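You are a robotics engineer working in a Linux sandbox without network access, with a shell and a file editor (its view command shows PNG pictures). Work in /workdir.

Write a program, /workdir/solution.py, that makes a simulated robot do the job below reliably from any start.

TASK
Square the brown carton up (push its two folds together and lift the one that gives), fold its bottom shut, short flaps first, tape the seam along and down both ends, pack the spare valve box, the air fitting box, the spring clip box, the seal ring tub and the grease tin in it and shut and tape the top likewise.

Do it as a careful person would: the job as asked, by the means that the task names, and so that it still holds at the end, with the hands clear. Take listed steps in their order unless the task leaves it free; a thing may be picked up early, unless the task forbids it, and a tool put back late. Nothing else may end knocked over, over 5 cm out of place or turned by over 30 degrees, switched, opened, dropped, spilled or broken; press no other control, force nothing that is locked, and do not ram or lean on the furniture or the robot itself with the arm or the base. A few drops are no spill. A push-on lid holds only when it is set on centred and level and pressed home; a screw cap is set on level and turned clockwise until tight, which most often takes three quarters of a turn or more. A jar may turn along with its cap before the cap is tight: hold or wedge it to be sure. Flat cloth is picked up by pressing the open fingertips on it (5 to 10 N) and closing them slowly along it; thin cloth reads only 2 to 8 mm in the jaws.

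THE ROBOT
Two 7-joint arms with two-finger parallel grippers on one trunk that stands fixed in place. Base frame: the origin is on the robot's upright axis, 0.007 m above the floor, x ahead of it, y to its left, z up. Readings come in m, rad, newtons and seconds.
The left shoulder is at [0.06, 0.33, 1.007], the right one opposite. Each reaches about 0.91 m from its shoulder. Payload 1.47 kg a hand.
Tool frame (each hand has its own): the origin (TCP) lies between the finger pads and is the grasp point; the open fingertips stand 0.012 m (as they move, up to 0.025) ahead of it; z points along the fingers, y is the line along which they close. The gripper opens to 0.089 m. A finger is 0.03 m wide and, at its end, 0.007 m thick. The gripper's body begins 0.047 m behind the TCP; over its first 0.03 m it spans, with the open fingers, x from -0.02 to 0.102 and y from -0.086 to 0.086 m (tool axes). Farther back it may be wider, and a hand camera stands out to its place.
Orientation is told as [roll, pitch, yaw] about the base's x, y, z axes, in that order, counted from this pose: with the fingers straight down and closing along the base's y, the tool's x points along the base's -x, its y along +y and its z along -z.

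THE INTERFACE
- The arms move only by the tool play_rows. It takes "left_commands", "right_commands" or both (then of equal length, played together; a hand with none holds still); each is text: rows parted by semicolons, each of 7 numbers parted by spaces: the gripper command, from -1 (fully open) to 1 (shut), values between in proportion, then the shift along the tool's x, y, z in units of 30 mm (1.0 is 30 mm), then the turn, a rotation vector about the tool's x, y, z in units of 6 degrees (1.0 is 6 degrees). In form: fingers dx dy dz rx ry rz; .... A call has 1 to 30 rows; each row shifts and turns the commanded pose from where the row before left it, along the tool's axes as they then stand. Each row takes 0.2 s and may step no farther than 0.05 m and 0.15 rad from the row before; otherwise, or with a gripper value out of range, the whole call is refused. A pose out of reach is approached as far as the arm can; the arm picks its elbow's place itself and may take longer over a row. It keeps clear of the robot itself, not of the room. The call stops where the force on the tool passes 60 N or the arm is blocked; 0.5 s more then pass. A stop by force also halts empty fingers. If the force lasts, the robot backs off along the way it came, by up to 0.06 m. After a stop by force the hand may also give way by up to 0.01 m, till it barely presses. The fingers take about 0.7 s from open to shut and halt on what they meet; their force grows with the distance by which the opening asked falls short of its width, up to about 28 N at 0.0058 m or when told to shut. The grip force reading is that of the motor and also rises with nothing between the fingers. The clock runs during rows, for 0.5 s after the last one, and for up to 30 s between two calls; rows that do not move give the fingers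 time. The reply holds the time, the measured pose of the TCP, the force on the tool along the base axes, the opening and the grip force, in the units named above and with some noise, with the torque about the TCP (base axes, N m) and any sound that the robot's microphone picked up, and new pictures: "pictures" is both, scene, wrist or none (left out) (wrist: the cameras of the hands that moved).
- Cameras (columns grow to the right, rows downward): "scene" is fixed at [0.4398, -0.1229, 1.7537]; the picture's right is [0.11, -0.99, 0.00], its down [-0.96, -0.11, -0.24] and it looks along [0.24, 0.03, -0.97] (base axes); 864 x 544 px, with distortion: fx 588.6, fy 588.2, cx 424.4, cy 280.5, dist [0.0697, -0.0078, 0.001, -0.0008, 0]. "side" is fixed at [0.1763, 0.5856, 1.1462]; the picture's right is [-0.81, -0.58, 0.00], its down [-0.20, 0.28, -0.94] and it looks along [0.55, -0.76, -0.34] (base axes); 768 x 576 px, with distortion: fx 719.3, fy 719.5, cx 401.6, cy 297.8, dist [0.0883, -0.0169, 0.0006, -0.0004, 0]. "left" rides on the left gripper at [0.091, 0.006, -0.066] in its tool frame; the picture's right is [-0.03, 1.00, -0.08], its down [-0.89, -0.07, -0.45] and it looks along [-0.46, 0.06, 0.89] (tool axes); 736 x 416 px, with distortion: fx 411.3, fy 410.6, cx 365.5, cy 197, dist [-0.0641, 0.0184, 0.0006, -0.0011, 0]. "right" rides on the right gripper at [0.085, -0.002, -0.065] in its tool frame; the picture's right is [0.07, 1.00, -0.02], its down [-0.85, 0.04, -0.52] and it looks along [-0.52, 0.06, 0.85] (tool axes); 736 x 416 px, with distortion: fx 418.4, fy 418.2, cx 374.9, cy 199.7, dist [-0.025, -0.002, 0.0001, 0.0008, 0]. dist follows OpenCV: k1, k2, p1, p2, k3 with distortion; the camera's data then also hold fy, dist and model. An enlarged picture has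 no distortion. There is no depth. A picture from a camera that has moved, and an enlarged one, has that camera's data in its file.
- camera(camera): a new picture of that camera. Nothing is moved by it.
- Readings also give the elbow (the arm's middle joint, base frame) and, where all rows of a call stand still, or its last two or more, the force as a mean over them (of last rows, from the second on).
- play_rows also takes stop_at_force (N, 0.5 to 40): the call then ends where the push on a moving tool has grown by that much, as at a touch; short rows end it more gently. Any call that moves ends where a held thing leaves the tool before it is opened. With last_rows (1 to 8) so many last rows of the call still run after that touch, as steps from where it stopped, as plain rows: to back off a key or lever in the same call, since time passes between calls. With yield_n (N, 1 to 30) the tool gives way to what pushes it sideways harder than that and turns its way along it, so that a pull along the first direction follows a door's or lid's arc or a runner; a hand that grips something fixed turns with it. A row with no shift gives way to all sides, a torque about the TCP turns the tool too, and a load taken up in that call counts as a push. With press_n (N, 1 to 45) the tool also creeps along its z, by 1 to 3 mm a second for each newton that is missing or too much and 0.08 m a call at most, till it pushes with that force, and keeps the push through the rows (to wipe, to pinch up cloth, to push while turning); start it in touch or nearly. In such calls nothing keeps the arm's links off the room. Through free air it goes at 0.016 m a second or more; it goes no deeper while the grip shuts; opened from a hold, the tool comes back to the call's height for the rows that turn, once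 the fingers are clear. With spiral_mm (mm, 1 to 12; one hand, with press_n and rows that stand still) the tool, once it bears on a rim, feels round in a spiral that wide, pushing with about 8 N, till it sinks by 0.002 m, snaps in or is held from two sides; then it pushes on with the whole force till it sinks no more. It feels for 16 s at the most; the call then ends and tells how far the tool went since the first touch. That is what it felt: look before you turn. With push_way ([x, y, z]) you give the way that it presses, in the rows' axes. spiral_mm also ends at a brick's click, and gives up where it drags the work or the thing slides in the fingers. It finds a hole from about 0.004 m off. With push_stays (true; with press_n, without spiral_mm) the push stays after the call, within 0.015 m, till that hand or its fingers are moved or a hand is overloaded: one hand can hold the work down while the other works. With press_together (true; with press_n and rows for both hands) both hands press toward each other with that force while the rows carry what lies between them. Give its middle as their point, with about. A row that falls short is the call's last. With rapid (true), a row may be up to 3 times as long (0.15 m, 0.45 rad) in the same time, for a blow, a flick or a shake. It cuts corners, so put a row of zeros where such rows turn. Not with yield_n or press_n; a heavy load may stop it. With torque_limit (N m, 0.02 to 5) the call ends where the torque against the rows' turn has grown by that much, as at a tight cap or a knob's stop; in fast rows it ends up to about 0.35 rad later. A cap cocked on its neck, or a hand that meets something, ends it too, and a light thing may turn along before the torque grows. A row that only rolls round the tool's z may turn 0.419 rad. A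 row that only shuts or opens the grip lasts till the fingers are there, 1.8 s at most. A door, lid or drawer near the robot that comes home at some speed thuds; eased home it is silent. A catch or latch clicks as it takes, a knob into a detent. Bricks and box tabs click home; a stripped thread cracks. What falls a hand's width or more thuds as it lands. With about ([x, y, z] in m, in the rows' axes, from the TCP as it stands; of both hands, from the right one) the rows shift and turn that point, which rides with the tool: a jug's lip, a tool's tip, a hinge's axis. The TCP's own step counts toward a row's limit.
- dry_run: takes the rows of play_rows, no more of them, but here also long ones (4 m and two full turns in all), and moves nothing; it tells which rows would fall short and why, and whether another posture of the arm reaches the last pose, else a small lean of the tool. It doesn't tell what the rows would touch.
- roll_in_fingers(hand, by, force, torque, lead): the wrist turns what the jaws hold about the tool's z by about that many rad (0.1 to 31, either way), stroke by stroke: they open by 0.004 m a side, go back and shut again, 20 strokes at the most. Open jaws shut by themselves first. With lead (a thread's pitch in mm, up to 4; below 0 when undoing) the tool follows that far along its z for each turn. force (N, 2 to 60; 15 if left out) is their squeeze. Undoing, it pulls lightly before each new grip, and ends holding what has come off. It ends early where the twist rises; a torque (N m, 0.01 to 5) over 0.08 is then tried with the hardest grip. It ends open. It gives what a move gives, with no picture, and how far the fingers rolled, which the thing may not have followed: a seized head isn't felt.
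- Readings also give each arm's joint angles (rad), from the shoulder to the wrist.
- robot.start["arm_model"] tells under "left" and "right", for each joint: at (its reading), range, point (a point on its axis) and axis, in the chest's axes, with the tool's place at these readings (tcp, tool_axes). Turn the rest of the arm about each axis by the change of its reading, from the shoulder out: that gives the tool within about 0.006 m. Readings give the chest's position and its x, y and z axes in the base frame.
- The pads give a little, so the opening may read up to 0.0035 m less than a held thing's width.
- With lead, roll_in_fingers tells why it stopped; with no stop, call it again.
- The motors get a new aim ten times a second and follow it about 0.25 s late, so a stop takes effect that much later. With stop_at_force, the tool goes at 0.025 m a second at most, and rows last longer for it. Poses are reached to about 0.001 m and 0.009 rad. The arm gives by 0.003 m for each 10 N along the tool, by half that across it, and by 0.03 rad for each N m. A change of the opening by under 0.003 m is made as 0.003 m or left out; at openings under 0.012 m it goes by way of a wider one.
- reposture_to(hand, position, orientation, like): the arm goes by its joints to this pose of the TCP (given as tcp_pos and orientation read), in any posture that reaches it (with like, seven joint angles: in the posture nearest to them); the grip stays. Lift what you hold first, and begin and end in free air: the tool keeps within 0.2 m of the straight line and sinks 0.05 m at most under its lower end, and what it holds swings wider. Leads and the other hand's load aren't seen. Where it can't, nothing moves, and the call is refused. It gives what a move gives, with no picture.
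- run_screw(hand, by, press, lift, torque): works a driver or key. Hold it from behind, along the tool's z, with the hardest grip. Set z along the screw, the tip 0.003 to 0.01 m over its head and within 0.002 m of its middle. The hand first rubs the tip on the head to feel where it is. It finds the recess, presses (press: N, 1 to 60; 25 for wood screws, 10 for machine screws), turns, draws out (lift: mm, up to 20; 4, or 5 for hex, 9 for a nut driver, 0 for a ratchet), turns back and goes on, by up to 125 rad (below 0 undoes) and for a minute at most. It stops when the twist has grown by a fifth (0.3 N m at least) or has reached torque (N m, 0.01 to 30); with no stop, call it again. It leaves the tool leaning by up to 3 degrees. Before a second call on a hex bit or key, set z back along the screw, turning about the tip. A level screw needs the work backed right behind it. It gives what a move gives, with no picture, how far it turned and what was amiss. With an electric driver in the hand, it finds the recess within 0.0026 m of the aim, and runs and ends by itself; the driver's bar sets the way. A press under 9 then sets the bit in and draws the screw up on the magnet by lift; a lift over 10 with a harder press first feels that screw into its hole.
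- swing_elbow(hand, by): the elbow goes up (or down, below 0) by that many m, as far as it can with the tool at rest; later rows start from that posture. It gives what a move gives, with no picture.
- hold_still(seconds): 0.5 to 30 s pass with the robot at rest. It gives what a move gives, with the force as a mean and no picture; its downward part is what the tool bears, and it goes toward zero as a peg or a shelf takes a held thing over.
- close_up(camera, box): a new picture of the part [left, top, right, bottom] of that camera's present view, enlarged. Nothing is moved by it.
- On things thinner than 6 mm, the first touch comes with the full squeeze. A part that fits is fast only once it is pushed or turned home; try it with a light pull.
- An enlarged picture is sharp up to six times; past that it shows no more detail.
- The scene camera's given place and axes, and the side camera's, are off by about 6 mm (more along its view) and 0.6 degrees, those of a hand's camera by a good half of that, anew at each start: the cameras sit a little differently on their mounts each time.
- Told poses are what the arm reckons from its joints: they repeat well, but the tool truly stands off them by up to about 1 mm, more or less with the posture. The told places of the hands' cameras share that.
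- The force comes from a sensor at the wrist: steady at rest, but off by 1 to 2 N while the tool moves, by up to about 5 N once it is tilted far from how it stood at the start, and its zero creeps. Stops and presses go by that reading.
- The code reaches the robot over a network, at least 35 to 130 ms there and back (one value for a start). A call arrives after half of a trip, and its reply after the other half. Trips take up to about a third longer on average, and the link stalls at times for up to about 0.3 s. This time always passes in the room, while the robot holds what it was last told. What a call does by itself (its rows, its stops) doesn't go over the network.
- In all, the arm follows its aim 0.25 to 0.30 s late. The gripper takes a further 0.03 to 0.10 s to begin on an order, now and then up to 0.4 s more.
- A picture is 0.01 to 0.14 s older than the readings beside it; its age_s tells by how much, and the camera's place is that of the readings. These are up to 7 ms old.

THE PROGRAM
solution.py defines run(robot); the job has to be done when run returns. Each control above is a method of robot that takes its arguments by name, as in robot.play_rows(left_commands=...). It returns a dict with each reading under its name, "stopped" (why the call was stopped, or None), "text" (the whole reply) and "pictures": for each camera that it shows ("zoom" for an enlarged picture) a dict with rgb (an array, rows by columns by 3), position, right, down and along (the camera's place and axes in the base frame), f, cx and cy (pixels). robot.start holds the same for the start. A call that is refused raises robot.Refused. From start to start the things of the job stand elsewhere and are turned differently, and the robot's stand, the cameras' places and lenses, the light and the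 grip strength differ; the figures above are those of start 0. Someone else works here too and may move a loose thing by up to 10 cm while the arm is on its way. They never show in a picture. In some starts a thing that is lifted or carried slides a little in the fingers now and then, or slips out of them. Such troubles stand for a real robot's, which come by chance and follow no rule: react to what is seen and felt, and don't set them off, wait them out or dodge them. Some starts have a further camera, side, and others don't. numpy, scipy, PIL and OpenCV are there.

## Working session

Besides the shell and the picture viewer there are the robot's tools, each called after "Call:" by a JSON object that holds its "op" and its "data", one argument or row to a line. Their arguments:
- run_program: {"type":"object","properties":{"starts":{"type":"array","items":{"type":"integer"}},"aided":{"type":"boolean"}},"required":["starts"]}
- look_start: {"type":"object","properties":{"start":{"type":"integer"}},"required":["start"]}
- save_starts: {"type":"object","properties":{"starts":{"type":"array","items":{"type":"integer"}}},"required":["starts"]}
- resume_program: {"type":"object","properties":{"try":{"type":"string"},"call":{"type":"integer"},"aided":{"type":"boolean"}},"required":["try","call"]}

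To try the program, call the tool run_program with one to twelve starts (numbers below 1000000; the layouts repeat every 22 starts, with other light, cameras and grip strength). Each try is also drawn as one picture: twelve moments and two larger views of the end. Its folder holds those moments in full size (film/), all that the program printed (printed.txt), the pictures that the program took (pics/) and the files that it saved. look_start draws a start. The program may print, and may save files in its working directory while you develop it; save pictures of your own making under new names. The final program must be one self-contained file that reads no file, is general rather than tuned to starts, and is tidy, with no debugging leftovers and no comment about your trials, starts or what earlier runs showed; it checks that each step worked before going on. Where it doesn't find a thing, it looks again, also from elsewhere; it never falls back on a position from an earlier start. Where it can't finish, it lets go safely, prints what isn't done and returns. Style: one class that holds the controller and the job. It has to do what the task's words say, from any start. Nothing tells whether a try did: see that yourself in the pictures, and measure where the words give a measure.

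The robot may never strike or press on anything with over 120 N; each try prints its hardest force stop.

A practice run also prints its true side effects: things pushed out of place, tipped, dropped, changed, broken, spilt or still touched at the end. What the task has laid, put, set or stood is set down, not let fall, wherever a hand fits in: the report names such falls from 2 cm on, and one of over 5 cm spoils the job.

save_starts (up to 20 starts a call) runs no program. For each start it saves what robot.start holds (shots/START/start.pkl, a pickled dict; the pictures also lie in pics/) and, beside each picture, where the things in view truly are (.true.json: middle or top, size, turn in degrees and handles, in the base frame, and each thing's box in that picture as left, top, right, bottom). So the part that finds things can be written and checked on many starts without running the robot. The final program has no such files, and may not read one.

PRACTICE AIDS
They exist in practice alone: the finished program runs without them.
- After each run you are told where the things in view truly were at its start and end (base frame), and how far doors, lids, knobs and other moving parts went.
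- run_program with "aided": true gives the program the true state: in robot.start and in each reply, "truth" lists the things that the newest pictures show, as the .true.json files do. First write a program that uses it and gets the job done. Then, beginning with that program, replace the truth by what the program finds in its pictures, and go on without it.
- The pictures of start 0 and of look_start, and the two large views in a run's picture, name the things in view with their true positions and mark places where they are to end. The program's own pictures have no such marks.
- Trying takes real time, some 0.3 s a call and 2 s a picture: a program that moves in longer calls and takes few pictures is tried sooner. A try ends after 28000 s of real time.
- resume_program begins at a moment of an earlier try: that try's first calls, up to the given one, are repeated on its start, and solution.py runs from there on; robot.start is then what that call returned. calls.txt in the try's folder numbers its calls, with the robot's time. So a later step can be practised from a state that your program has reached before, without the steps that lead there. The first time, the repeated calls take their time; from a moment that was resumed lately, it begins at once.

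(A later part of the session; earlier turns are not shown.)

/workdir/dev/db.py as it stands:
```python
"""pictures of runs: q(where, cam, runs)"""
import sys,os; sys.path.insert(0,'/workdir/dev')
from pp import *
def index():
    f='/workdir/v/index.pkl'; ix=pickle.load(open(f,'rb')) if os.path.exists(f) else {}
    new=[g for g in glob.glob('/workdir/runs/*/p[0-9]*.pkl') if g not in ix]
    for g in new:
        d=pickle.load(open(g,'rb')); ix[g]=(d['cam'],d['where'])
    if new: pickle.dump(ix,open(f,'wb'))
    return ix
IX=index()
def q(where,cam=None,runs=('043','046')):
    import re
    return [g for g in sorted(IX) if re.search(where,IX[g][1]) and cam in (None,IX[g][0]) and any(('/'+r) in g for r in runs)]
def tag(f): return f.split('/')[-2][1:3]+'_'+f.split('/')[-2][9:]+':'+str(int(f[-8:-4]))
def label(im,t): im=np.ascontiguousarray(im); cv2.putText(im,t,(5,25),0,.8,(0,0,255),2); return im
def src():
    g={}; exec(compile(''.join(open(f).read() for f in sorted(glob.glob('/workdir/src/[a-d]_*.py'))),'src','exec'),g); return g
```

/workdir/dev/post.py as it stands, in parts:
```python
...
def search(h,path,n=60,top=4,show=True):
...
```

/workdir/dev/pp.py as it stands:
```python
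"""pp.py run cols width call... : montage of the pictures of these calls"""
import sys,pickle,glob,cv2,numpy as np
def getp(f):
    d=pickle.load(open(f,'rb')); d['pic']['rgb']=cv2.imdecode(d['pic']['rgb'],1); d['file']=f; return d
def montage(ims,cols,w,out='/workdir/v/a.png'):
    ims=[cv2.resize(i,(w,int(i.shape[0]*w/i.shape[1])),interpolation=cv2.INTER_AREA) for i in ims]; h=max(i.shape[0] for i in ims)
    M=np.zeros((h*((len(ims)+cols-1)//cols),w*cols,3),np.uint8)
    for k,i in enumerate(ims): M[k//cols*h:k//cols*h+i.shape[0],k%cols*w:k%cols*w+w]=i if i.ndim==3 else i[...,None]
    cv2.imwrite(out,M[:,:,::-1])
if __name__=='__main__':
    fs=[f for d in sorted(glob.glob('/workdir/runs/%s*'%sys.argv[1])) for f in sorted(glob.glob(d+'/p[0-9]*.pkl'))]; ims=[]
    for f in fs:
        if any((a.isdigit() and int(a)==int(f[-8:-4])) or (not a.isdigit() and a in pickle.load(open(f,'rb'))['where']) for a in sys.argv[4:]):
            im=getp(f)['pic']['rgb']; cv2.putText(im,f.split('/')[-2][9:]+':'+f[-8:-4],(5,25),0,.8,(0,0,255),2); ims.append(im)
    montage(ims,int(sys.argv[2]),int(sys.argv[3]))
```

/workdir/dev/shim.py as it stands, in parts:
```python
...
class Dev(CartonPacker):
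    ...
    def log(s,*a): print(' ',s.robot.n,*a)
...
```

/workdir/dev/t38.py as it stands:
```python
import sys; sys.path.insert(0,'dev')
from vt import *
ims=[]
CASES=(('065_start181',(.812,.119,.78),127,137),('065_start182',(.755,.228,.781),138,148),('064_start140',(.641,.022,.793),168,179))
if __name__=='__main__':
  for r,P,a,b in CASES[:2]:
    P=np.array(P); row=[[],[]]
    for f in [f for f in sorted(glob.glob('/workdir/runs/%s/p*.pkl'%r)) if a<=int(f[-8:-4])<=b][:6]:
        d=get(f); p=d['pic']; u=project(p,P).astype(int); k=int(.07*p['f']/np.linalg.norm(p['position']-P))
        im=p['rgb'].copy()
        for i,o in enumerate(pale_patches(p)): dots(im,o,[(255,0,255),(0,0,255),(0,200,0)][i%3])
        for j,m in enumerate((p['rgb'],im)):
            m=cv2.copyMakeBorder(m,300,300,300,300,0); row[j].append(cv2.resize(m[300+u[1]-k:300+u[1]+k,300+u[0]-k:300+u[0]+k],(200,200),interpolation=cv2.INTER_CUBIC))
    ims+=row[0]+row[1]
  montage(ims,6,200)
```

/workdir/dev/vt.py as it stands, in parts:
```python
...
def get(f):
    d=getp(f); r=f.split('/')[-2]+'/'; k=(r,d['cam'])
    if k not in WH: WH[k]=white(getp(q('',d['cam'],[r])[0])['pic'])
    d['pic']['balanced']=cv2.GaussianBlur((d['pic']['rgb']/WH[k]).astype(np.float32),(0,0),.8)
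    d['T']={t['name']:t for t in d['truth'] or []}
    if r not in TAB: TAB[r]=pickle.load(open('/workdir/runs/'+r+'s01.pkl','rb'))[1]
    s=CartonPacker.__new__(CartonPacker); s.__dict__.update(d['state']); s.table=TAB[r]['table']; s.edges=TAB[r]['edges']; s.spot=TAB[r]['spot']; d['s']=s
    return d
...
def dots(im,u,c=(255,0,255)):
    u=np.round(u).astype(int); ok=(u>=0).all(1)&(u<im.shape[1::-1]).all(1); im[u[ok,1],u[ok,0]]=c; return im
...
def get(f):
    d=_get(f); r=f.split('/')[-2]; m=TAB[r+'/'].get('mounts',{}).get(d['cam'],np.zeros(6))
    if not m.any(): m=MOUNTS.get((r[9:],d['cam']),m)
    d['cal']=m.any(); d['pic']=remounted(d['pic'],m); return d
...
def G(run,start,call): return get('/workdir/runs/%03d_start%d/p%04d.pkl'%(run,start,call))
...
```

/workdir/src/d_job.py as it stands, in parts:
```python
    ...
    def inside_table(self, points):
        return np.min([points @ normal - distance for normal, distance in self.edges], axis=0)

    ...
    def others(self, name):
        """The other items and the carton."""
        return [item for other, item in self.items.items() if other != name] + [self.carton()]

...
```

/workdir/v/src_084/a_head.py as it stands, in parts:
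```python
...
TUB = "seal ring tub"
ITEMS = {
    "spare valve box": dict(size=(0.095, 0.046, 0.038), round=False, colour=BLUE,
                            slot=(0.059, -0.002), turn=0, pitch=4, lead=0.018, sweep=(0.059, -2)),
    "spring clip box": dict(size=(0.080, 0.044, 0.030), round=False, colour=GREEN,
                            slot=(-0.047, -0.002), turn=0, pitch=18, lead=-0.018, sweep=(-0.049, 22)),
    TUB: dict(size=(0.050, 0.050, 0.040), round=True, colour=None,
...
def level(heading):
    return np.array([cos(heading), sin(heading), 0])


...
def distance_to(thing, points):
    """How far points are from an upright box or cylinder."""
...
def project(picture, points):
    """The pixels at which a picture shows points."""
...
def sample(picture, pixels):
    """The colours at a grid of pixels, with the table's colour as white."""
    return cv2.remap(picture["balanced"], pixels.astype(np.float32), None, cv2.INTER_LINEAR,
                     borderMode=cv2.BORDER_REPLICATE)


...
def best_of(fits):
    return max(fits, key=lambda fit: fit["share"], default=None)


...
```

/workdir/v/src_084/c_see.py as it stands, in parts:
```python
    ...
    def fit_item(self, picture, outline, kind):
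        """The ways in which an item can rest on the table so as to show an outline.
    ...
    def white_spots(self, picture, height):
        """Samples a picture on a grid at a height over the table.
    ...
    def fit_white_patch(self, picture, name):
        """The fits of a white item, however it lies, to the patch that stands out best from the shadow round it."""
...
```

View /workdir/v/a.png

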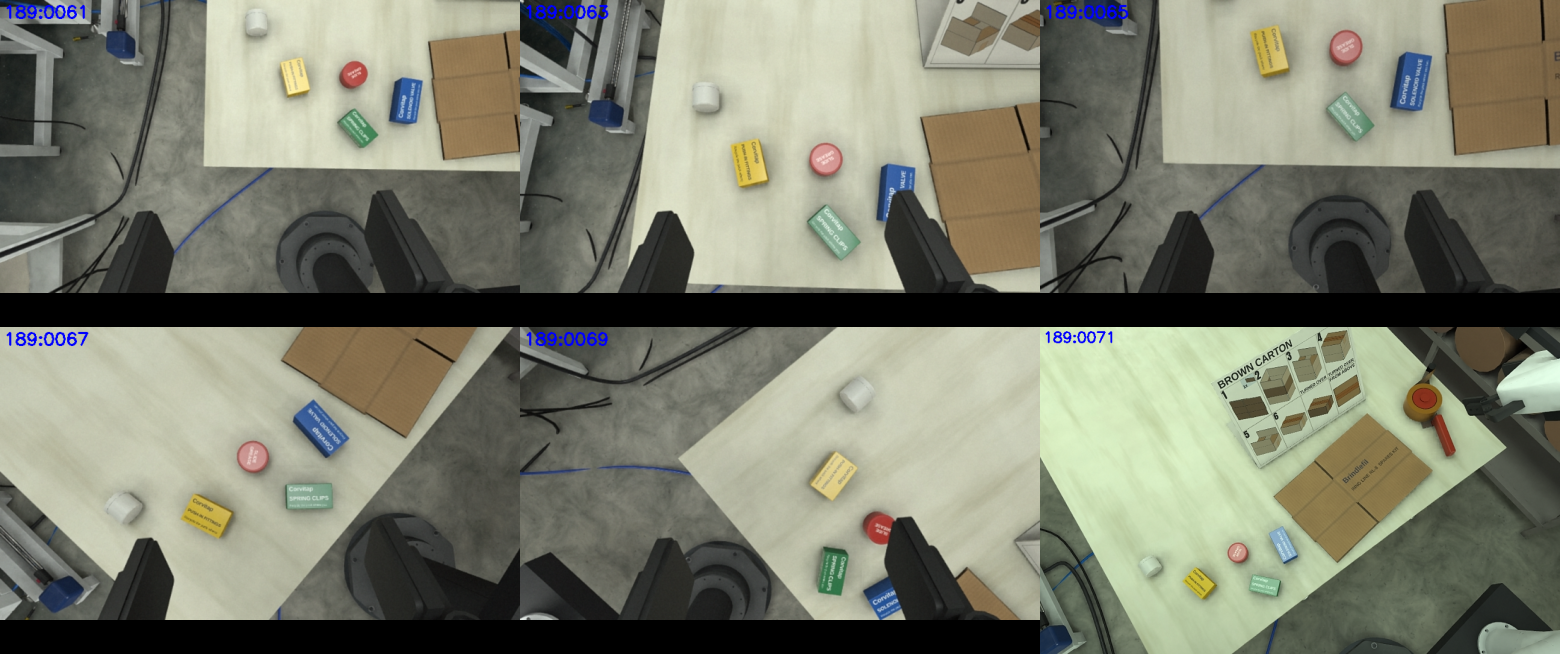

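```bash
cd /workdir && sed -n 1,300p src/d_job.py
```

```text
    # ------------------------------------------------------------------------------------------ clearing the table

    def get_bearings(self):
        """Finds the table and what is on it, and picks the spot to work on."""
        for hand in HANDS:
            self.rest(hand)
        self.calibrate("right")
        pictures = self.calibrate("left")
        self.find_edges(pictures)
        self.look_at_sleeve()
        self.rest("right")
        self.look_for_items()
        self.feel_table()
        self.find_edges(pictures)
        self.look_for_gun()
        self.gun_home = self.gun
        normal, distance = self.edges[0]
        x = max(0.615, (distance + 0.07 * normal[1]) / normal[0] + 0.133)
        y = min(-0.05, 0.33 - np.sqrt(max(0.7 ** 2 - (x - 0.06) ** 2, 0)))
        self.spot = np.array([x, y, self.table])
        self.askew = np.interp(x, (0.645, 0.7), (150, 140))  # this keeps its far end within the tape gun's reach
        self.brink = (distance + 0.085) * normal + 0.56 * np.cross(normal, Z)

    def feel_table(self):
        """Finds the table's height by touching it where it is bare."""
        things = [*self.items.values(), self.carton()]
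        free = max((point for point in self.table_points(0.05) if self.within_reach("left", (point, tool(0, 8)))),
                   key=lambda point: min(distance_to(thing, point)[0] for thing in things))
        self.travel("left", touching(free + 0.12 * Z, Z, tool(self.bearing("left", free), 15)))
        self.fingers("left", 0)
        self.shift("left", -0.09 * Z, speed=0.08)
        if not self.shift("left", -0.07 * Z, stop_at_force=3):
            raise RuntimeError("the table was not felt")
        position, rotation = self.pose("left")
        self.table = (position + rotation @ [-0.0135, 0, TIP[2] - 0.002])[2] - 0.0025
        self.shift("left", 0.1 * Z)

    def table_points(self, margin):
        """A grid over the left part of the table."""
        points = np.array([(x, y, self.table) for x in np.arange(0.46, 0.9, 0.015)
                           for y in np.arange(-0.1, 0.5, 0.015)])
        return points[self.inside_table(points) > margin]

    def inside_table(self, points):
        return np.min([points @ normal - distance for normal, distance in self.edges], axis=0)

    def carton(self):
        """The carton as it is while items are handled: flat at first, and later standing on the spot."""
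        if self.middle == ON_SIDE:
            return block(self.at(-HALF_WIDTH, 0, 0), self.heading, (0.42, 0.275, 0.013))
        return self.standing_carton()

    def standing_carton(self):
        return block(self.spot, self.askew, (0.26, 0.19, 0.2))

    def others(self, name):
        """The other items and the carton."""
        return [item for other, item in self.items.items() if other != name] + [self.carton()]

    @staticmethod
    def grip_pose(item, heading, pitch, lead=0):
        point = item["foot"] + lead * level(heading) + (item["size"][2] - 0.008) * Z
        return placed(point, tool(heading, pitch), np.array([0, 0, 0.012]))

    @staticmethod
    def room_for_hand(pose, item, obstacles):
        points = hand_points(pose, item["size"][1] + 0.016)
        return min([distance_to(thing, points).min() for thing in obstacles], default=1)

    def plan_grip(self, item, obstacles, pitches, lead=0, least_room=0.002):
        """The heading and pitch from which the left hand takes an item best, or None."""
        bearing = self.bearing("left", item["foot"])
        headings = bearing + np.arange(-90, 91, 15) if item["round"] else item["heading"] + np.array([0, 180])
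        choices = []
        for heading, pitch in itertools.product(headings, pitches):
            pose = self.grip_pose(item, heading, pitch, lead)
            aside = abs(wrap(heading - bearing))
            if aside < 125 and self.within_reach("left", pose) and self.within_reach("left", shifted(pose, 0.1 * Z)):
                room = self.room_for_hand(pose, item, obstacles)
                if room > least_room:
                    choices.append((min(room, 0.015) - 3e-5 * (aside + abs(pitch)), heading, pitch))
        return max(choices)[1:] if choices else None

    def out_of_the_way(self, item, margin=0):
        """Whether an item is clear of the room that the carton and the hands at its ends take up."""
        x, y, _ = (outline_of(item) - self.spot).T
        return np.all(y > np.interp(x, [0.08, 0.2], [0.18, 0.14]) + margin)

    def ready_to_pack(self, name, items):
        """Whether an item is out of the carton's way and can be gripped as its slot asks."""
        item, kind = items[name], ITEMS[name]
        obstacles = [self.standing_carton()] + [items[other] for other in items if other != name]
        return self.out_of_the_way(item) and bool(self.plan_grip(item, obstacles, [kind["pitch"]], kind["lead"]))

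    def plan_parking(self, name, pitch, obstacles, choosy):
        """A place out of the way for an item, or None; if choosy, one where it is ready to pack and hinders none."""
        ready = [name] + [other for other in self.items if other != name and self.ready_to_pack(other, self.items)]
        points = self.table_points(0.035)
        points = points[(points[:, 1] > self.spot[1] + 0.18) & (distance_to(self.items[name], points) > 0)
                        & (np.min([distance_to(thing, points) for thing in obstacles], axis=0) > 0.03)]
        ranges = np.linalg.norm((points - self.arms["left"]["points"][0])[:, :2], axis=1)
        cost = np.abs(ranges - 0.66 - 0.004 * ITEMS[name]["pitch"]) + 0.3 * np.abs(points[:, 1] - 0.28)
        for room, aside in itertools.product((0.012, 0.004), (0, 30, -30, 60, -60, 90)):
            for point in points[np.argsort(cost)]:
                item = dict(self.items[name], foot=point, heading=self.bearing("left", point) + aside)
                outline, pose = outline_of(item), self.grip_pose(item, item["heading"], pitch)
                if not (self.within_reach("left", shifted(pose, 0.1 * Z + 0.008 * X))
                        and self.inside_table(outline).min() > 0.008 + room and self.out_of_the_way(item, 0.008)
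                        and min(distance_to(thing, outline).min() for thing in obstacles) > 0.01 + room
                        and self.room_for_hand(pose, item, obstacles) > room):
                    continue
                grown = dict(item, size=np.add(item["size"], (room, room, 0)), foot=point + 0.008 * X)
                if not choosy or all(self.ready_to_pack(other, {**self.items, name: grown}) for other in ready):
                    return item
        return None

    def plan_pull(self, item, obstacles):
        """The nearest place to which an item can be slid and where it can then be gripped, or None."""
        points, outline = self.table_points(0.07), outline_of(item)
        points = points[np.argsort(np.linalg.norm(points - item["foot"], axis=1))][4:]
        for gap, point in itertools.product((0.012, 0), points):
            path = np.vstack([outline + part * (point - item["foot"]) for part in np.linspace(0.1, 1, 10)])
            beyond = dict(item, foot=point + 0.025 * level(self.bearing("left", point)))
            if (all(distance_to(thing, path).min() > gap for thing in obstacles)
                    and self.plan_grip(dict(item, foot=point), obstacles, (10, 25), least_room=0.01)
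                    and self.plan_grip(beyond, [], (10, 25))):
                return point
        return None

    def make_room(self):
        """Puts aside the items that are in the carton's way or too far off to be gripped."""
        for _ in range(12):
            self.look_for_items()
            waiting = [name for name, item in self.items.items()
                       if not (self.out_of_the_way(item) and self.plan_grip(item, [], PITCHES))]
            if not waiting:
                return
            self.rearrange(waiting)
        raise RuntimeError("the items could not be put aside")

    def rearrange(self, names):
        """Parks one of these items. If none can be gripped, it slides one clear, or else clears a lane for that."""
        names = sorted(names, key=lambda name: self.items[name]["foot"][0])
        if any(map(self.put_aside, names)):
            return
        for name in names:
            point = self.plan_pull(self.items[name], self.others(name))
            if point is not None:
                self.pull(name, point)
                return
        for name in names:
            foot, point = self.items[name]["foot"], self.plan_pull(self.items[name], [self.carton()])
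            if point is None:
                continue
            way = point - foot
            lane = block(foot + way / 2, heading_of(way), (np.linalg.norm(way) + 0.14, 0.14, 0.005))
            gaps = {other: distance_to(lane, outline_of(item)).min()
                    for other, item in self.items.items() if other != name}
            if any(self.put_aside(other, lane) for other in sorted(gaps, key=gaps.get)):
                return
        raise RuntimeError("these cannot be reached or put aside: " + ", ".join(names))

    def put_aside(self, name, *keep_free):
        """Moves an item to a parking place; returns whether there is a way to do that."""
        obstacles = [*self.others(name), *keep_free]
        for choosy, room, pitch in itertools.product((True, False), (0.01, 0.002), PITCHES):
            grip = self.plan_grip(self.items[name], obstacles, [pitch], least_room=room)
            parked = grip and self.plan_parking(name, pitch, obstacles, choosy)
            if parked:
                if self.pick(name, *grip):
                    self.park(name, parked, pitch)
                return True
        return False

    def pull(self, name, point):
        """Slides an item to a point with one hand or, if that gets no hold on it, nearer with both.

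        Once the carton stands, it bars the right hand's way.
        """
        foot, bars = self.items[name]["foot"], [] if self.middle == ON_SIDE else [self.standing_carton()]
        hand = "left" if foot[1] > 0 or bars else "right"
        if not self.look_closely(hand, name, self.grip_pose(self.items[name], self.bearing(hand, foot), 45, -0.03)):
            return
        item, behind = self.items[name], np.arange(0, 0.07, 0.002)
        way = point - item["foot"]
        to_edge = behind[distance_to(item, item["foot"] - np.outer(behind, unit(way))) < 0.003].max()
        pose = self.hooking(hand, item["foot"] + min(item["size"]) * Z, to_edge, way, *bars)
        if self.overreach(hand, pose) < STRETCH:
            self.drag(hand, pose, way, press=7)
        self.rest(hand)
        self.look_for_items()
        if np.linalg.norm(self.items[name]["foot"] - item["foot"]) < 0.015 and not bars:
            self.draw_in(self.items[name])

    def draw_in(self, item):
        """Slides an item nearer between the fingertips of both hands, which need not get behind it for that."""
        def hands(x, gap, back=0, lift=0):
            outline, z = outline_of(item), self.table + 0.027 + lift
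            ys = outline[np.abs(outline[:, 0] - x) < 0.006, 1]
            return [touching(np.array([x - back, y + side * gap, z]), side * Y, tool(-28 * side, 58))
                    for side, y in ((1, ys.max()), (-1, ys.min()))]

        x = min(item["foot"][0] - np.arange(0, 0.022, 0.003),
                key=lambda x: max(STRETCH - 0.002, *map(self.overreach, HANDS, hands(x, -0.004))))
        for hand, pose in zip(HANDS, hands(x, 0.04, 0.03, 0.1)):
            self.travel(hand, pose)
            self.fingers(hand, 0)
        self.move_pairs([hands(x, 0.025, 0, 0.05)], speed=0.07)
        self.move_pairs([hands(x, 0.025, 0, 0.005)], stop_at_force=4)
        if max(self.pose(hand)[0][2] for hand in HANDS) < hands(x, 0, 0, 0.016)[0][0][2]:
            self.move_pairs([hands(x, 0.02), hands(x, -0.005), hands(x, -0.005, 0.06), hands(x, 0.025, 0.06)],
                            speed=0.04)
        self.move_pairs([hands(x, 0.04, 0.06, 0.1)])
        self.rest("right")
        self.look_at_sleeve()
        self.rest("right")

    def pick(self, name, heading, pitch, lead=0):
        """Lifts an item with the left hand, unless it is no longer where it was; returns whether it did."""
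        if not self.look_closely("left", name, self.grip_pose(self.items[name], heading, pitch)):
            return False
        item = self.items[name]
        if not item["round"]:
            heading += wrap(2 * (item["heading"] - heading)) / 2
        pose = self.grip_pose(item, heading, pitch, lead)
        self.opening["left"] = max(item["size"][1:]) + 0.016
        self.move(left=[shifted(pose, 0.055 * Z), shifted(pose, 0.032 * Z)], speed=0.12)
        if self.move(left=pose, stop_at_force=5):
            raise RuntimeError(f"the fingers do not get round the {name}")
        self.grip(item)
        self.move(left=shifted(pose, 0.07 * Z), speed=0.12)
        return True

    def grip(self, item):
        """Closes the left fingers on an item; on a box no harder than it takes, since its card would crush.

        A box may lie on either of its long faces, so its larger width is tried first.
        """
        widths = [item["size"][1]] if item["round"] else sorted(item["size"][1:], reverse=True)
        squeezes = [widths[0] - 0.02] if item["round"] else (0.0026, 0.0038, 0.005, 0.0062)
        for width, squeeze in itertools.product(widths, squeezes):
            self.fingers("left", width - squeeze)
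            if self.now["left_finger_force"] > 5.5:
                self.holding["left"] = True
                item["size"][1:] = self.now["left_opening"] + 0.001, item["size"][1:].sum() - width
                return
            self.fingers("left", width + 0.004)
        raise RuntimeError("an item was not felt between the fingers")

    def set_down(self, item, pose, dodge):
        """Lowers the held item to a pose and lets go; if it meets something on the way, it dodges by a vector.

        Where dodging does not help, the item only hangs askew in the fingers, and goes to its own place after all.
        """
        dodged = 0
        for dodges in (0, 1, 2, 0):
            if dodges != dodged:
                self.shift("left", 0.006 * Z, (dodges - dodged) * dodge, speed=0.04)
                dodged = dodges
            self.move(left=shifted(pose, dodges * dodge - 0.008 * Z), stop_at_force=3)
            if self.pose("left")[0][2] - pose[0][2] < 0.014:
                break
        self.holding["left"] = False
        self.fingers("left", item["size"][1] + 0.007)

    def park(self, name, parked, pitch):
        parked["size"] = self.items[name]["size"]
        pose = self.grip_pose(parked, parked["heading"], pitch)
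        self.move(left=[self.halfway(shifted(pose, 0.07 * Z)), shifted(pose, 0.07 * Z), shifted(pose, 0.03 * Z)])
        self.set_down(parked, pose, -0.025 * Y)
        self.shift("left", 0.1 * Z)
        self.items[name] = parked

    def halfway(self, pose):
        """A pose halfway to another, by which the left hand turns the way that its wrist allows."""
        position, rotation = self.aim["left"]
        bearing = self.bearing("left", position)
        here, there = (wrap(heading_of(axes[:, 0]) - bearing) for axes in (rotation, pose[1]))
        return (position + pose[0]) / 2, turn(Z, (there - here) / 2) @ rotation

    # --------------------------------------------------------------------------------------------- squaring it up

    def at(self, along, across, height):
        """A point by the carton: along its length toward the left, across it away from the robot, over the table."""
        return self.foot + along * level(self.heading) + across * level(self.heading - 90) + height * Z

    def square_up(self):
        for _ in range(9):
            angle = self.look_at_sleeve()
            if angle > 81:
                return
            if angle > 14:
                self.set_creases()
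            else:
                self.open_sleeve()
        raise RuntimeError("the carton does not stay square")

    def at_folds(self, angle, force, across=(0, 0)):
        """The poses in which the hands push on the sleeve's two folds with a force, while it is open by an angle."""
```

```bash
cd /workdir && cat dev/vt.py && ls dev && grep -l fit_white_patch dev/*.py
```

```text
"""offline harness for the vision"""
import sys,json,time; sys.path.insert(0,'/workdir/dev')
from db import *
G_=src(); globals().update({k:v for k,v in G_.items() if not k.startswith('__')})
np.set_printoptions(precision=2,suppress=True,linewidth=220)
J=lambda v,k=1:'['+' '.join('%.*f'%(k,x) for x in v)+']'
def white(p):
    P=np.array([(x,y,.76) for x in np.arange(.55,.85,.01) for y in np.arange(-.65,.3,.01)]); uv=project(p,P).round().astype(int)
    ok=(uv>=0).all(1)&(uv<p['rgb'].shape[1::-1]).all(1); c=p['rgb'][uv[ok,1],uv[ok,0]]; m=c.min(1)
    return np.median(c[m>=.85*np.percentile(m,85)],0)
WH={};TAB={}
def get(f):
    d=getp(f); r=f.split('/')[-2]+'/'; k=(r,d['cam'])
    if k not in WH: WH[k]=white(getp(q('',d['cam'],[r])[0])['pic'])
    d['pic']['balanced']=cv2.GaussianBlur((d['pic']['rgb']/WH[k]).astype(np.float32),(0,0),.8)
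    d['T']={t['name']:t for t in d['truth'] or []}
    if r not in TAB: TAB[r]=pickle.load(open('/workdir/runs/'+r+'s01.pkl','rb'))[1]
    s=CartonPacker.__new__(CartonPacker); s.__dict__.update(d['state']); s.table=TAB[r]['table']; s.edges=TAB[r]['edges']; s.spot=TAB[r]['spot']; d['s']=s
    return d
def draw(p,P,c=(0,255,255),im=None):
    im=p['rgb'].copy() if im is None else im
    u=project(p,P); h=u[cv2.convexHull(u.astype(np.float32),returnPoints=False)[:,0]]
    cv2.polylines(im,[(h*16).astype(np.int32)],True,c,1,cv2.LINE_AA,4); return im
def dots(im,u,c=(255,0,255)):
    u=np.round(u).astype(int); ok=(u>=0).all(1)&(u<im.shape[1::-1]).all(1); im[u[ok,1],u[ok,0]]=c; return im
MOUNTS=pickle.load(open('/workdir/v/mounts.pkl','rb'))
_get=get
def get(f):
    d=_get(f); r=f.split('/')[-2]; m=TAB[r+'/'].get('mounts',{}).get(d['cam'],np.zeros(6))
    if not m.any(): m=MOUNTS.get((r[9:],d['cam']),m)
    d['cal']=m.any(); d['pic']=remounted(d['pic'],m); return d
_get2=get
def get(f):
    if int(f.split('/')[-2][:3])<48: return _get2(f)
    d=getp(f); s=CartonPacker.__new__(CartonPacker); s.__dict__.update(d['state']); d['s']=s; c=d['cam']
    d['pic']['balanced']=cv2.GaussianBlur((d['pic']['rgb']/(s.whites[c] if c in s.whites else white(d['pic']))).astype(np.float32),(0,0),.8)
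    d['pic']=remounted(d['pic'],s.mounts.get(c,np.zeros(6))); d['T']={t['name']:t for t in d['truth'] or []}; d['cal']=True; return d
def G(run,start,call): return get('/workdir/runs/%03d_start%d/p%04d.pkl'%(run,start,call))
def get(f):
    d=getp(f); s=CartonPacker.__new__(CartonPacker); s.__dict__.update(d['state']); d['s']=s; c=d['cam']; k=(f[:-9],c)
    if k not in WH: WH[k]=table_colour(getp(next(g for g in sorted(glob.glob(f[:-9]+'p0*.pkl')) if pickle.load(open(g,'rb'))['cam']==c))['pic'],.76)
    d['pic']=remounted(balanced(d['pic'],WH[k]),s.mounts.get(c,np.zeros(6))); d['T']={t['name']:t for t in d['truth'] or []}; d['cal']=True; return d
base.py
build.py
cap.py
chk.sh
db.py
e1.py
e10.py
e2.py
e3.py
e4.py
e5.py
e6.py
e7.py
e8.py
e9.py
ed.py
g1.py
g2.py
g3.py
g4.py
g5.py
gl.sh
k1.py
k2.py
k3.py
k4.py
k5.py
k6.py
k7.py
k8.py
last.sh
lib.py
mall.sh
mc.py
mk.sh
mock.py
mock2.py
mock3.py
mock4.py
mont.py
pk.py
pk2.py
plan_view.py
post.py
pp.py
r10.py
r11.py
r12.py
r13.py
r9.py
shim.py
sq.py
sum.sh
summ.py
t1.py
t10.py
t2.py
t20.py
t21.py
t22.py
t23.py
t24.py
t25.py
t26.py
t27.py
t28.py
t29.py
t3.py
t30.py
t31.py
t32.py
t33.py
t34.py
t35.py
t36.py
t37.py
t38.py
t39.py
t4.py
t40.py
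t41.py
t42.py
t43.py
t44.py
t45.py
t46.py
t47.py
t48.py
t49.py
t5.py
t50.py
t6.py
t7.py
t8.py
t9.py
top.py
tr.sh
unused.py
util.py
vt.py
x1.py
x_far.py
x_fold.py
x_reach.py
dev/t43.py
```

```bash
cd /workdir && cat dev/t43.py && cat dev/db.py && cat > dev/t51.py <<'E'
from vt import *
for c in (61,63,65,67,69,71):
    d=G(85,189,c); s=d['s']; p=d['pic']
    grid,white,around=s.white_spots(p,0.025)
    points,steps=grid.reshape(-1,3),0
    for radius in np.arange(0.018,0.034,0.003):
        steps=np.clip(around(radius)-around(radius+0.003),steps,0.1)
    raw=cv2.blur(steps.mean(axis=0),(3,3))
    near=np.linalg.norm(grid[...,:2]-[.845,.236],axis=2)<0.012
    near2=np.linalg.norm(grid[...,:2]-[.845,.236],axis=2)<0.06
    sc=raw*white*(s.inside_table(grid)>0.03)
    print(c,'raw near',raw[near].max().round(3),raw[near2].max().round(3),'white',white[near].mean().round(2),'inside',s.inside_table(np.array([.845,.236,0])).round(3),'best',sc.max().round(3),points[sc.argmax()], [ (f['foot'],f['share']) for f in s.fit_white_patch(p,TUB)], list(d['T']))
E
cd dev && python3 t51.py
```

```text
import sys; sys.path.insert(0,'dev')
from t38 import *
for r,P,a,b in CASES:
    for f in [f for f in sorted(glob.glob('/workdir/runs/%s/p*.pkl'%r)) if a<=int(f[-8:-4])<=b][:5]:
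        d=get(f); p=d['pic']; s=d['s']; x=best_of(s.fit_white_patch(p,TUB)); print(tag(f),x and (J((x['foot']-P)[:2]*1e3,0),round(float(x.get('share',0)),2)),end='; ')
"""pictures of runs: q(where, cam, runs)"""
import sys,os; sys.path.insert(0,'/workdir/dev')
from pp import *
def index():
    f='/workdir/v/index.pkl'; ix=pickle.load(open(f,'rb')) if os.path.exists(f) else {}
    new=[g for g in glob.glob('/workdir/runs/*/p[0-9]*.pkl') if g not in ix]
    for g in new:
        d=pickle.load(open(g,'rb')); ix[g]=(d['cam'],d['where'])
    if new: pickle.dump(ix,open(f,'wb'))
    return ix
IX=index()
def q(where,cam=None,runs=('043','046')):
    import re
    return [g for g in sorted(IX) if re.search(where,IX[g][1]) and cam in (None,IX[g][0]) and any(('/'+r) in g for r in runs)]
def tag(f): return f.split('/')[-2][1:3]+'_'+f.split('/')[-2][9:]+':'+str(int(f[-8:-4]))
def label(im,t): im=np.ascontiguousarray(im); cv2.putText(im,t,(5,25),0,.8,(0,0,255),2); return im
def src():
    g={}; exec(compile(''.join(open(f).read() for f in sorted(glob.glob('/workdir/src/[a-d]_*.py'))),'src','exec'),g); return g
61 raw near 0.058 0.058 white 1.0 inside 0.114 best 0.075 [ 0.63 -0.11  0.79] [] []
63 raw near 0.067 0.067 white 1.0 inside 0.114 best 0.09 [ 0.88 -0.2   0.79] [] []
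65 raw near 0.003 0.023 white 0.0 inside 0.114 best 0.088 [0.6  0.04 0.79] [] []
67 raw near 0.07 0.07 white 1.0 inside 0.114 best 0.092 [0.61 0.05 0.79] [] []
69 raw near 0.069 0.069 white 1.0 inside 0.114 best 0.069 [0.84 0.24 0.79] [] []
71 raw near 0.066 0.069 white 1.0 inside 0.114 best 0.082 [ 0.88 -0.32  0.79] [] []
```

```bash
cd /workdir && cat dev/t38.py | head -20 && cat > dev/t52.py <<'E'
import sys; sys.path.insert(0,'/workdir/dev')
from vt import *
import re
CASES=eval(re.search(r'CASES=(.*)',open('/workdir/dev/t38.py').read()).group(1))+[('085_start189',np.array([.845,.236,0]),61,71)]
def smap(s,p):
    grid,white,around=s.white_spots(p,0.025)
    points,steps=grid.reshape(-1,3),0
    for radius in np.arange(0.018,0.034,0.003):
        steps=np.clip(around(radius)-around(radius+0.003),steps,0.1)
    sc=(cv2.blur(steps.mean(axis=0),(3,3))*white*(s.inside_table(grid)>0.03)).ravel()
    for other in s.others(TUB): sc[distance_to(other,points-0.025*Z)<0.015]=0
    return points,sc
if __name__=='__main__':
  for r,P,a,b in CASES:
    fs=[f for f in sorted(glob.glob('/workdir/runs/%s/p*.pkl'%r)) if a<=int(f[-8:-4])<=b][:6]
    ds=[get(f) for f in fs]
    if not ds: print(r,'no pics'); continue
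    s=ds[-1]['s']; maps=[smap(s,d['pic']) for d in ds]; pts=maps[0][0]; M=np.array([m[1] for m in maps])
    near=np.linalg.norm(pts[:,:2]-P[:2],axis=1)<0.03; far=np.linalg.norm(pts[:,:2]-P[:2],axis=1)>0.06
    print(r,[d['cam'] for d in ds],'near',M[:,near].max(1).round(3),'far',M[:,far].max(1).round(3))
    for k in (2,3):
        c=np.sort(M,axis=0)[-k]; print('   kth',k,c[near].max().round(3),c[far].max().round(3),pts[far][c[far].argmax()])
E
cd dev && python3 - <<'E'
import re
t=open('t52.py').read().replace("import re\n","import re\nnp.set_printoptions(precision=3)\n"); open('t52.py','w').write(t)
E
python3 t52.py
```

```text
import sys; sys.path.insert(0,'dev')
from vt import *
ims=[]
CASES=(('065_start181',(.812,.119,.78),127,137),('065_start182',(.755,.228,.781),138,148),('064_start140',(.641,.022,.793),168,179))
if __name__=='__main__':
  for r,P,a,b in CASES[:2]:
    P=np.array(P); row=[[],[]]
    for f in [f for f in sorted(glob.glob('/workdir/runs/%s/p*.pkl'%r)) if a<=int(f[-8:-4])<=b][:6]:
        d=get(f); p=d['pic']; u=project(p,P).astype(int); k=int(.07*p['f']/np.linalg.norm(p['position']-P))
        im=p['rgb'].copy()
        for i,o in enumerate(pale_patches(p)): dots(im,o,[(255,0,255),(0,0,255),(0,200,0)][i%3])
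        for j,m in enumerate((p['rgb'],im)):
            m=cv2.copyMakeBorder(m,300,300,300,300,0); row[j].append(cv2.resize(m[300+u[1]-k:300+u[1]+k,300+u[0]-k:300+u[0]+k],(200,200),interpolation=cv2.INTER_CUBIC))
    ims+=row[0]+row[1]
  montage(ims,6,200)Traceback (most recent call last):
  File "/workdir/dev/t52.py", line 5, in <module>
    CASES=eval(re.search(r'CASES=(.*)',open('/workdir/dev/t38.py').read()).group(1))+[('085_start189',np.array([.845,.236,0]),61,71)]
          ~~~~~~~~~~~~~~~~~~~~~~~~~~~~~~~~~~~~~~~~~~~~~~~~~~~~~~~~~~~~~~~~~~~~~~~~~~^~~~~~~~~~~~~~~~~~~~~~~~~~~~~~~~~~~~~~~~~~~~~~~~~
TypeError: can only concatenate tuple (not "list") to tuple
```

```bash
cd /workdir/dev && sed -i 's/^CASES=eval(\(.*\).group(1))+/CASES=list(eval(\1.group(1)))+/' t52.py && sed -i 's/    fs=\[f for f/    P=np.array(P); fs=[f for f/' t52.py && python3 t52.py; grep -l "no seal ring tub" ../runs/*/log.txt | while read f; do echo $f $(grep -c "no seal ring tub" $f); done
```

```text
065_start181 ['left', 'left', 'left', 'left', 'left', 'scene'] near [0.1   0.1   0.068 0.1   0.1   0.096] far [0.061 0.076 0.075 0.065 0.063 0.075]
   kth 2 0.1 0.075 [0.74  0.286 0.778]
   kth 3 0.1 0.07 [0.732 0.29  0.778]
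065_start182 ['left', 'left', 'left', 'left', 'left', 'scene'] near [0.1   0.1   0.1   0.093 0.1   0.1  ] far [0.084 0.084 0.073 0.076 0.079 0.084]
   kth 2 0.1 0.084 [ 0.934 -0.35   0.783]
   kth 3 0.1 0.078 [ 0.938 -0.354  0.783]
064_start140 ['left', 'left', 'left', 'left', 'left', 'scene'] near [0.069 0.08  0.078 0.08  0.077 0.075] far [0.06  0.076 0.062 0.063 0.064 0.08 ]
   kth 2 0.08 0.068 [ 0.962 -0.182  0.792]
   kth 3 0.078 0.063 [ 0.972 -0.14   0.792]
085_start189 ['left', 'left', 'left', 'left', 'left', 'scene'] near [0.058 0.067 0.    0.07  0.069 0.069] far [0.075 0.09  0.074 0.075 0.063 0.082]
   kth 2 0.068 0.082 [ 0.88  -0.314  0.786]
   kth 3 0.067 0.074 [ 0.64  -0.114  0.786]
../runs/048_start110/log.txt 1
../runs/048_start112/log.txt 117
../runs/050_start129/log.txt 10
../runs/050_start134/log.txt 24
../runs/050_start136/log.txt 1
../runs/060_start159/log.txt 4
../runs/063_start181/log.txt 5
../runs/064_start140/log.txt 36
../runs/065_start181/log.txt 30
../runs/065_start182/log.txt 69
../runs/065_start183/log.txt 30
../runs/073_start210/log.txt 1
../runs/082_start302/log.txt 42
../runs/083_start314/log.txt 7
../runs/085_start189/log.txt 36
../runs/085_start247/log.txt 38
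../runs/085_start314/log.txt 4
```

```bash
cd /workdir/dev && for r in 065_start183 082_start302 085_start247; do grep "no seal" ../runs/$r/log.txt | head -7 | awk '{printf $1" "}'; echo; done
cat > t53.py <<'E'
from t52 import *
CASES+= [(r,None,None,None) for r in ('065_start183','082_start302','085_start247')]
def fits_at(s,picture,point):
    spokes = np.array([np.outer(np.arange(0.013, 0.043, 0.0005), level(heading)) for heading in range(360)])
    pixels = project(picture, point + spokes)
    brightness = sample(picture, pixels).min(axis=2)
    edges = np.argmax(brightness[:, :-4] - brightness[:, 4:], axis=1) + 2
    return best_of(s.fit_item(picture, pixels[range(360), edges], ITEMS[TUB])), pixels[range(360), edges]
def load(r,a,b):
    if a is None:
        cs=[int(l.split()[0]) for l in open('/workdir/runs/%s/log.txt'%r) if 'no seal' in l]
        i=next(i for i in range(len(cs)-5) if cs[i+5]-cs[i]<=12); a,b=cs[i],cs[i+5]
    return [get(f) for f in sorted(glob.glob('/workdir/runs/%s/p*.pkl'%r)) if a<=int(f[-8:-4])<=b][:6]
if __name__=='__main__':
  ims=[]
  for r,P,a,b in CASES:
    ds=load(r,a,b); s=ds[-1]['s']; ds=ds[:5]; maps=[smap(s,d['pic']) for d in ds]; pts=maps[0][0]; M=np.array([m[1] for m in maps])
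    c=np.sort(M,axis=0)[-2]; print(r,P)
    for k in range(6):
        i=c.argmax(); fs=[fits_at(s,d['pic'],pts[i]) for d in ds]
        print('  ',pts[i][:2],c[i].round(3),[f and round(float(f['share']),2) for f,_ in fs])
        if P is not None and np.linalg.norm(pts[i][:2]-P[:2])<.03 or P is None and k==0:
            for d,(f,o) in zip(ds,fs):
                p=d['pic']; u=project(p,pts[i]).astype(int); kk=int(.06*p['f']/np.linalg.norm(p['position']-pts[i]))
                m=cv2.copyMakeBorder(dots(p['rgb'].copy(),o[::4]),300,300,300,300,0); ims.append(cv2.resize(m[300+u[1]-kk:300+u[1]+kk,300+u[0]-kk:300+u[0]+kk],(200,200),interpolation=cv2.INTER_CUBIC))
        c[np.linalg.norm(pts-pts[i],axis=1)<.04]=0
  montage(ims,10,160)
E
python3 t53.py
```

```text
107 109 111 113 115 117 120 
374 376 378 380 382 384 387 
87 89 91 93 95 97 290 
065_start181 (0.812, 0.119, 0.78)
   [0.816 0.118] 0.1 [0.96, 0.98, 0.8, 0.98, 0.94]
   [0.74  0.286] 0.075 [None, None, None, 0.71, None]
   [0.746 0.208] 0.063 [None, None, None, None, None]
   [ 0.586 -0.028] 0.061 [None, None, None, None, None]
   [0.592 0.146] 0.06 [0.71, None, None, 0.72, None]
   [0.602 0.436] 0.056 [0.83, None, None, 0.75, 0.71]
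065_start182 (0.755, 0.228, 0.781)
   [0.75  0.228] 0.1 [0.98, 0.96, 0.95, None, 0.96]
   [ 0.934 -0.35 ] 0.084 [None, None, None, None, None]
   [ 0.978 -0.144] 0.079 [None, None, 0.78, 0.7, None]
   [ 0.944 -0.3  ] 0.078 [None, None, 0.72, None, None]
   [ 0.972 -0.206] 0.076 [0.75, None, 0.73, 0.73, 0.73]
   [0.74 0.31] 0.072 [0.75, None, None, None, None]
064_start140 (0.641, 0.022, 0.793)
   [0.638 0.018] 0.08 [None, 0.8, 0.8, 0.82, 0.93]
   [ 0.972 -0.138] 0.063 [0.8, None, None, None, None]
   [ 0.548 -0.368] 0.061 [0.75, 0.72, None, 0.73, None]
   [ 0.958 -0.176] 0.061 [None, None, None, 0.84, None]
   [0.662 0.21 ] 0.06 [0.72, None, None, None, None]
   [0.49  0.454] 0.058 [0.73, None, None, None, None]
085_start189 [0.845 0.236 0.   ]
   [ 0.632 -0.112] 0.075 [None, None, None, None, None]
   [0.84  0.234] 0.068 [0.76, None, None, None, 0.78]
   [ 0.702 -0.114] 0.062 [None, None, None, None, None]
   [ 0.608 -0.002] 0.056 [0.76, None, None, None, None]
   [0.568 0.348] 0.056 [0.76, None, 0.71, 0.71, None]
   [ 0.592 -0.114] 0.055 [None, None, None, None, None]
065_start183 None
   [ 0.92  -0.104] 0.09 [None, None, 0.77, None, None]
   [ 0.93  -0.178] 0.073 [None, None, None, None, None]
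   [ 0.538 -0.31 ] 0.067 [None, None, 0.72, 0.8, None]
   [0.712 0.266] 0.066 [0.71, None, None, None, None]
   [ 0.972 -0.084] 0.065 [0.77, None, None, None, None]
   [ 0.878 -0.16 ] 0.061 [None, 0.72, None, 0.76, None]
082_start302 None
   [ 0.888 -0.108] 0.082 [None, None, None, None, None]
   [ 0.912 -0.216] 0.081 [None, None, None, None, None]
   [ 0.924 -0.316] 0.074 [0.75, None, None, 0.77, None]
   [ 0.898 -0.178] 0.066 [None, None, None, None, None]
   [ 0.92  -0.356] 0.065 [None, None, None, None, None]
   [ 0.856 -0.226] 0.063 [None, None, None, None, None]
085_start247 None
   [0.832 0.18 ] 0.084 [0.96, 0.94, 0.89, 0.97, 0.91]
   [0.742 0.426] 0.074 [0.8, None, None, None, 0.77]
   [0.702 0.422] 0.068 [0.82, None, None, None, 0.72]
   [0.592 0.154] 0.064 [0.77, None, 0.72, None, 0.71]
   [0.718 0.28 ] 0.064 [None, 0.75, 0.76, None, None]
   [ 0.588 -0.03 ] 0.063 [None, None, None, None, None]
```

View /workdir/v/a.png

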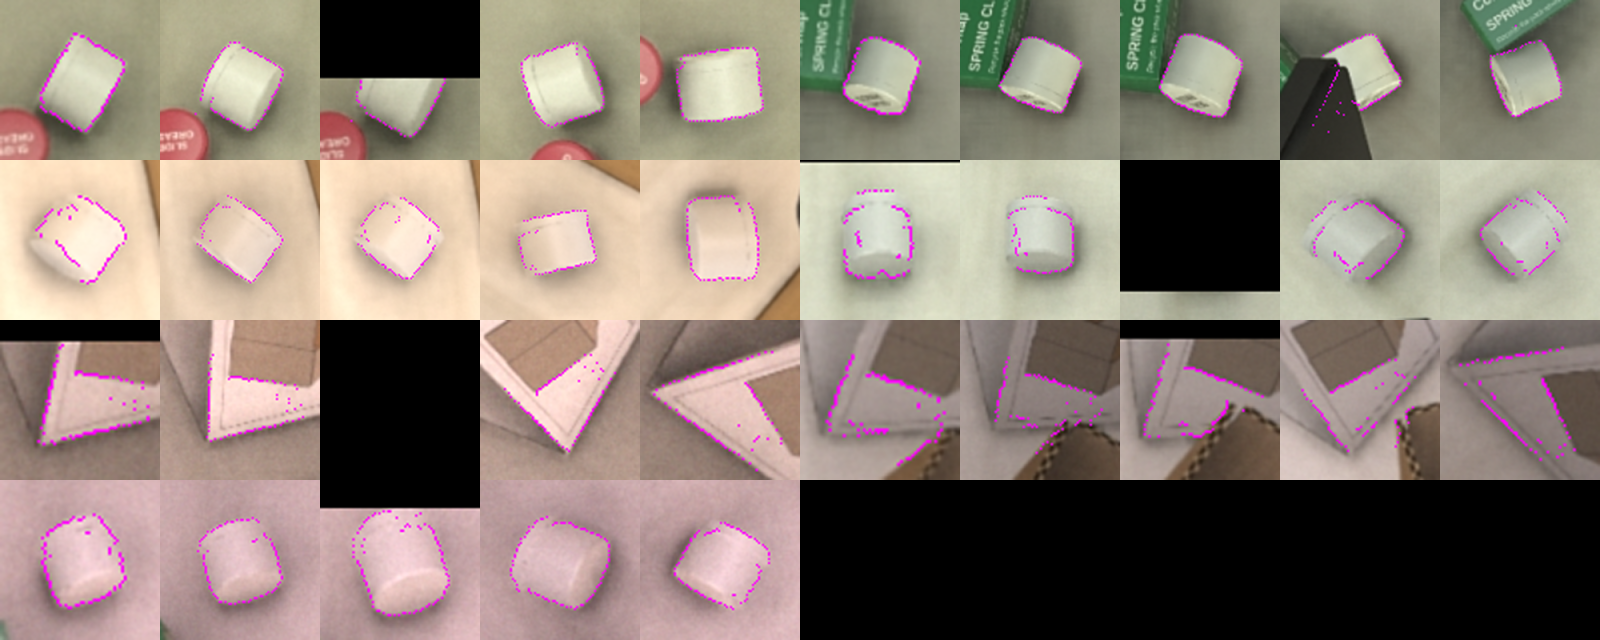

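```bash
cd /workdir/dev && cat > t54.py <<'E'
from t53 import *
C=[c for c in CASES if c[1] is not None]+[('085_start247',(.832,.18,0),None,None)]
if __name__=='__main__':
  ims=[]
  for r,P,a,b in C:
    ds=load(r,a,b); s=ds[-1]['s']; P=np.array([*P[:2],s.table+.025])
    for d in (ds[0],ds[1],ds[4]):
        p=d['pic']; u=project(p,P).astype(int); kk=int(.07*p['f']/np.linalg.norm(p['position']-P)); B=p['balanced']
        for m in (B*200,np.dstack([128+900*np.log(B[...,2]/(B[...,:2].mean(2)+1e-3)+1e-3)]*3),np.dstack([128+400*(3*B[...,2]-B[...,0]-B[...,1]-1)]*3)):
            m=cv2.copyMakeBorder(np.clip(m,0,255).astype(np.uint8),300,300,300,300,0); ims.append(cv2.resize(m[300+u[1]-kk:300+u[1]+kk,300+u[0]-kk:300+u[0]+kk],(200,200),interpolation=cv2.INTER_CUBIC))
  montage(ims,9,160)
E
python3 t54.py
```

```text
(no output)
```

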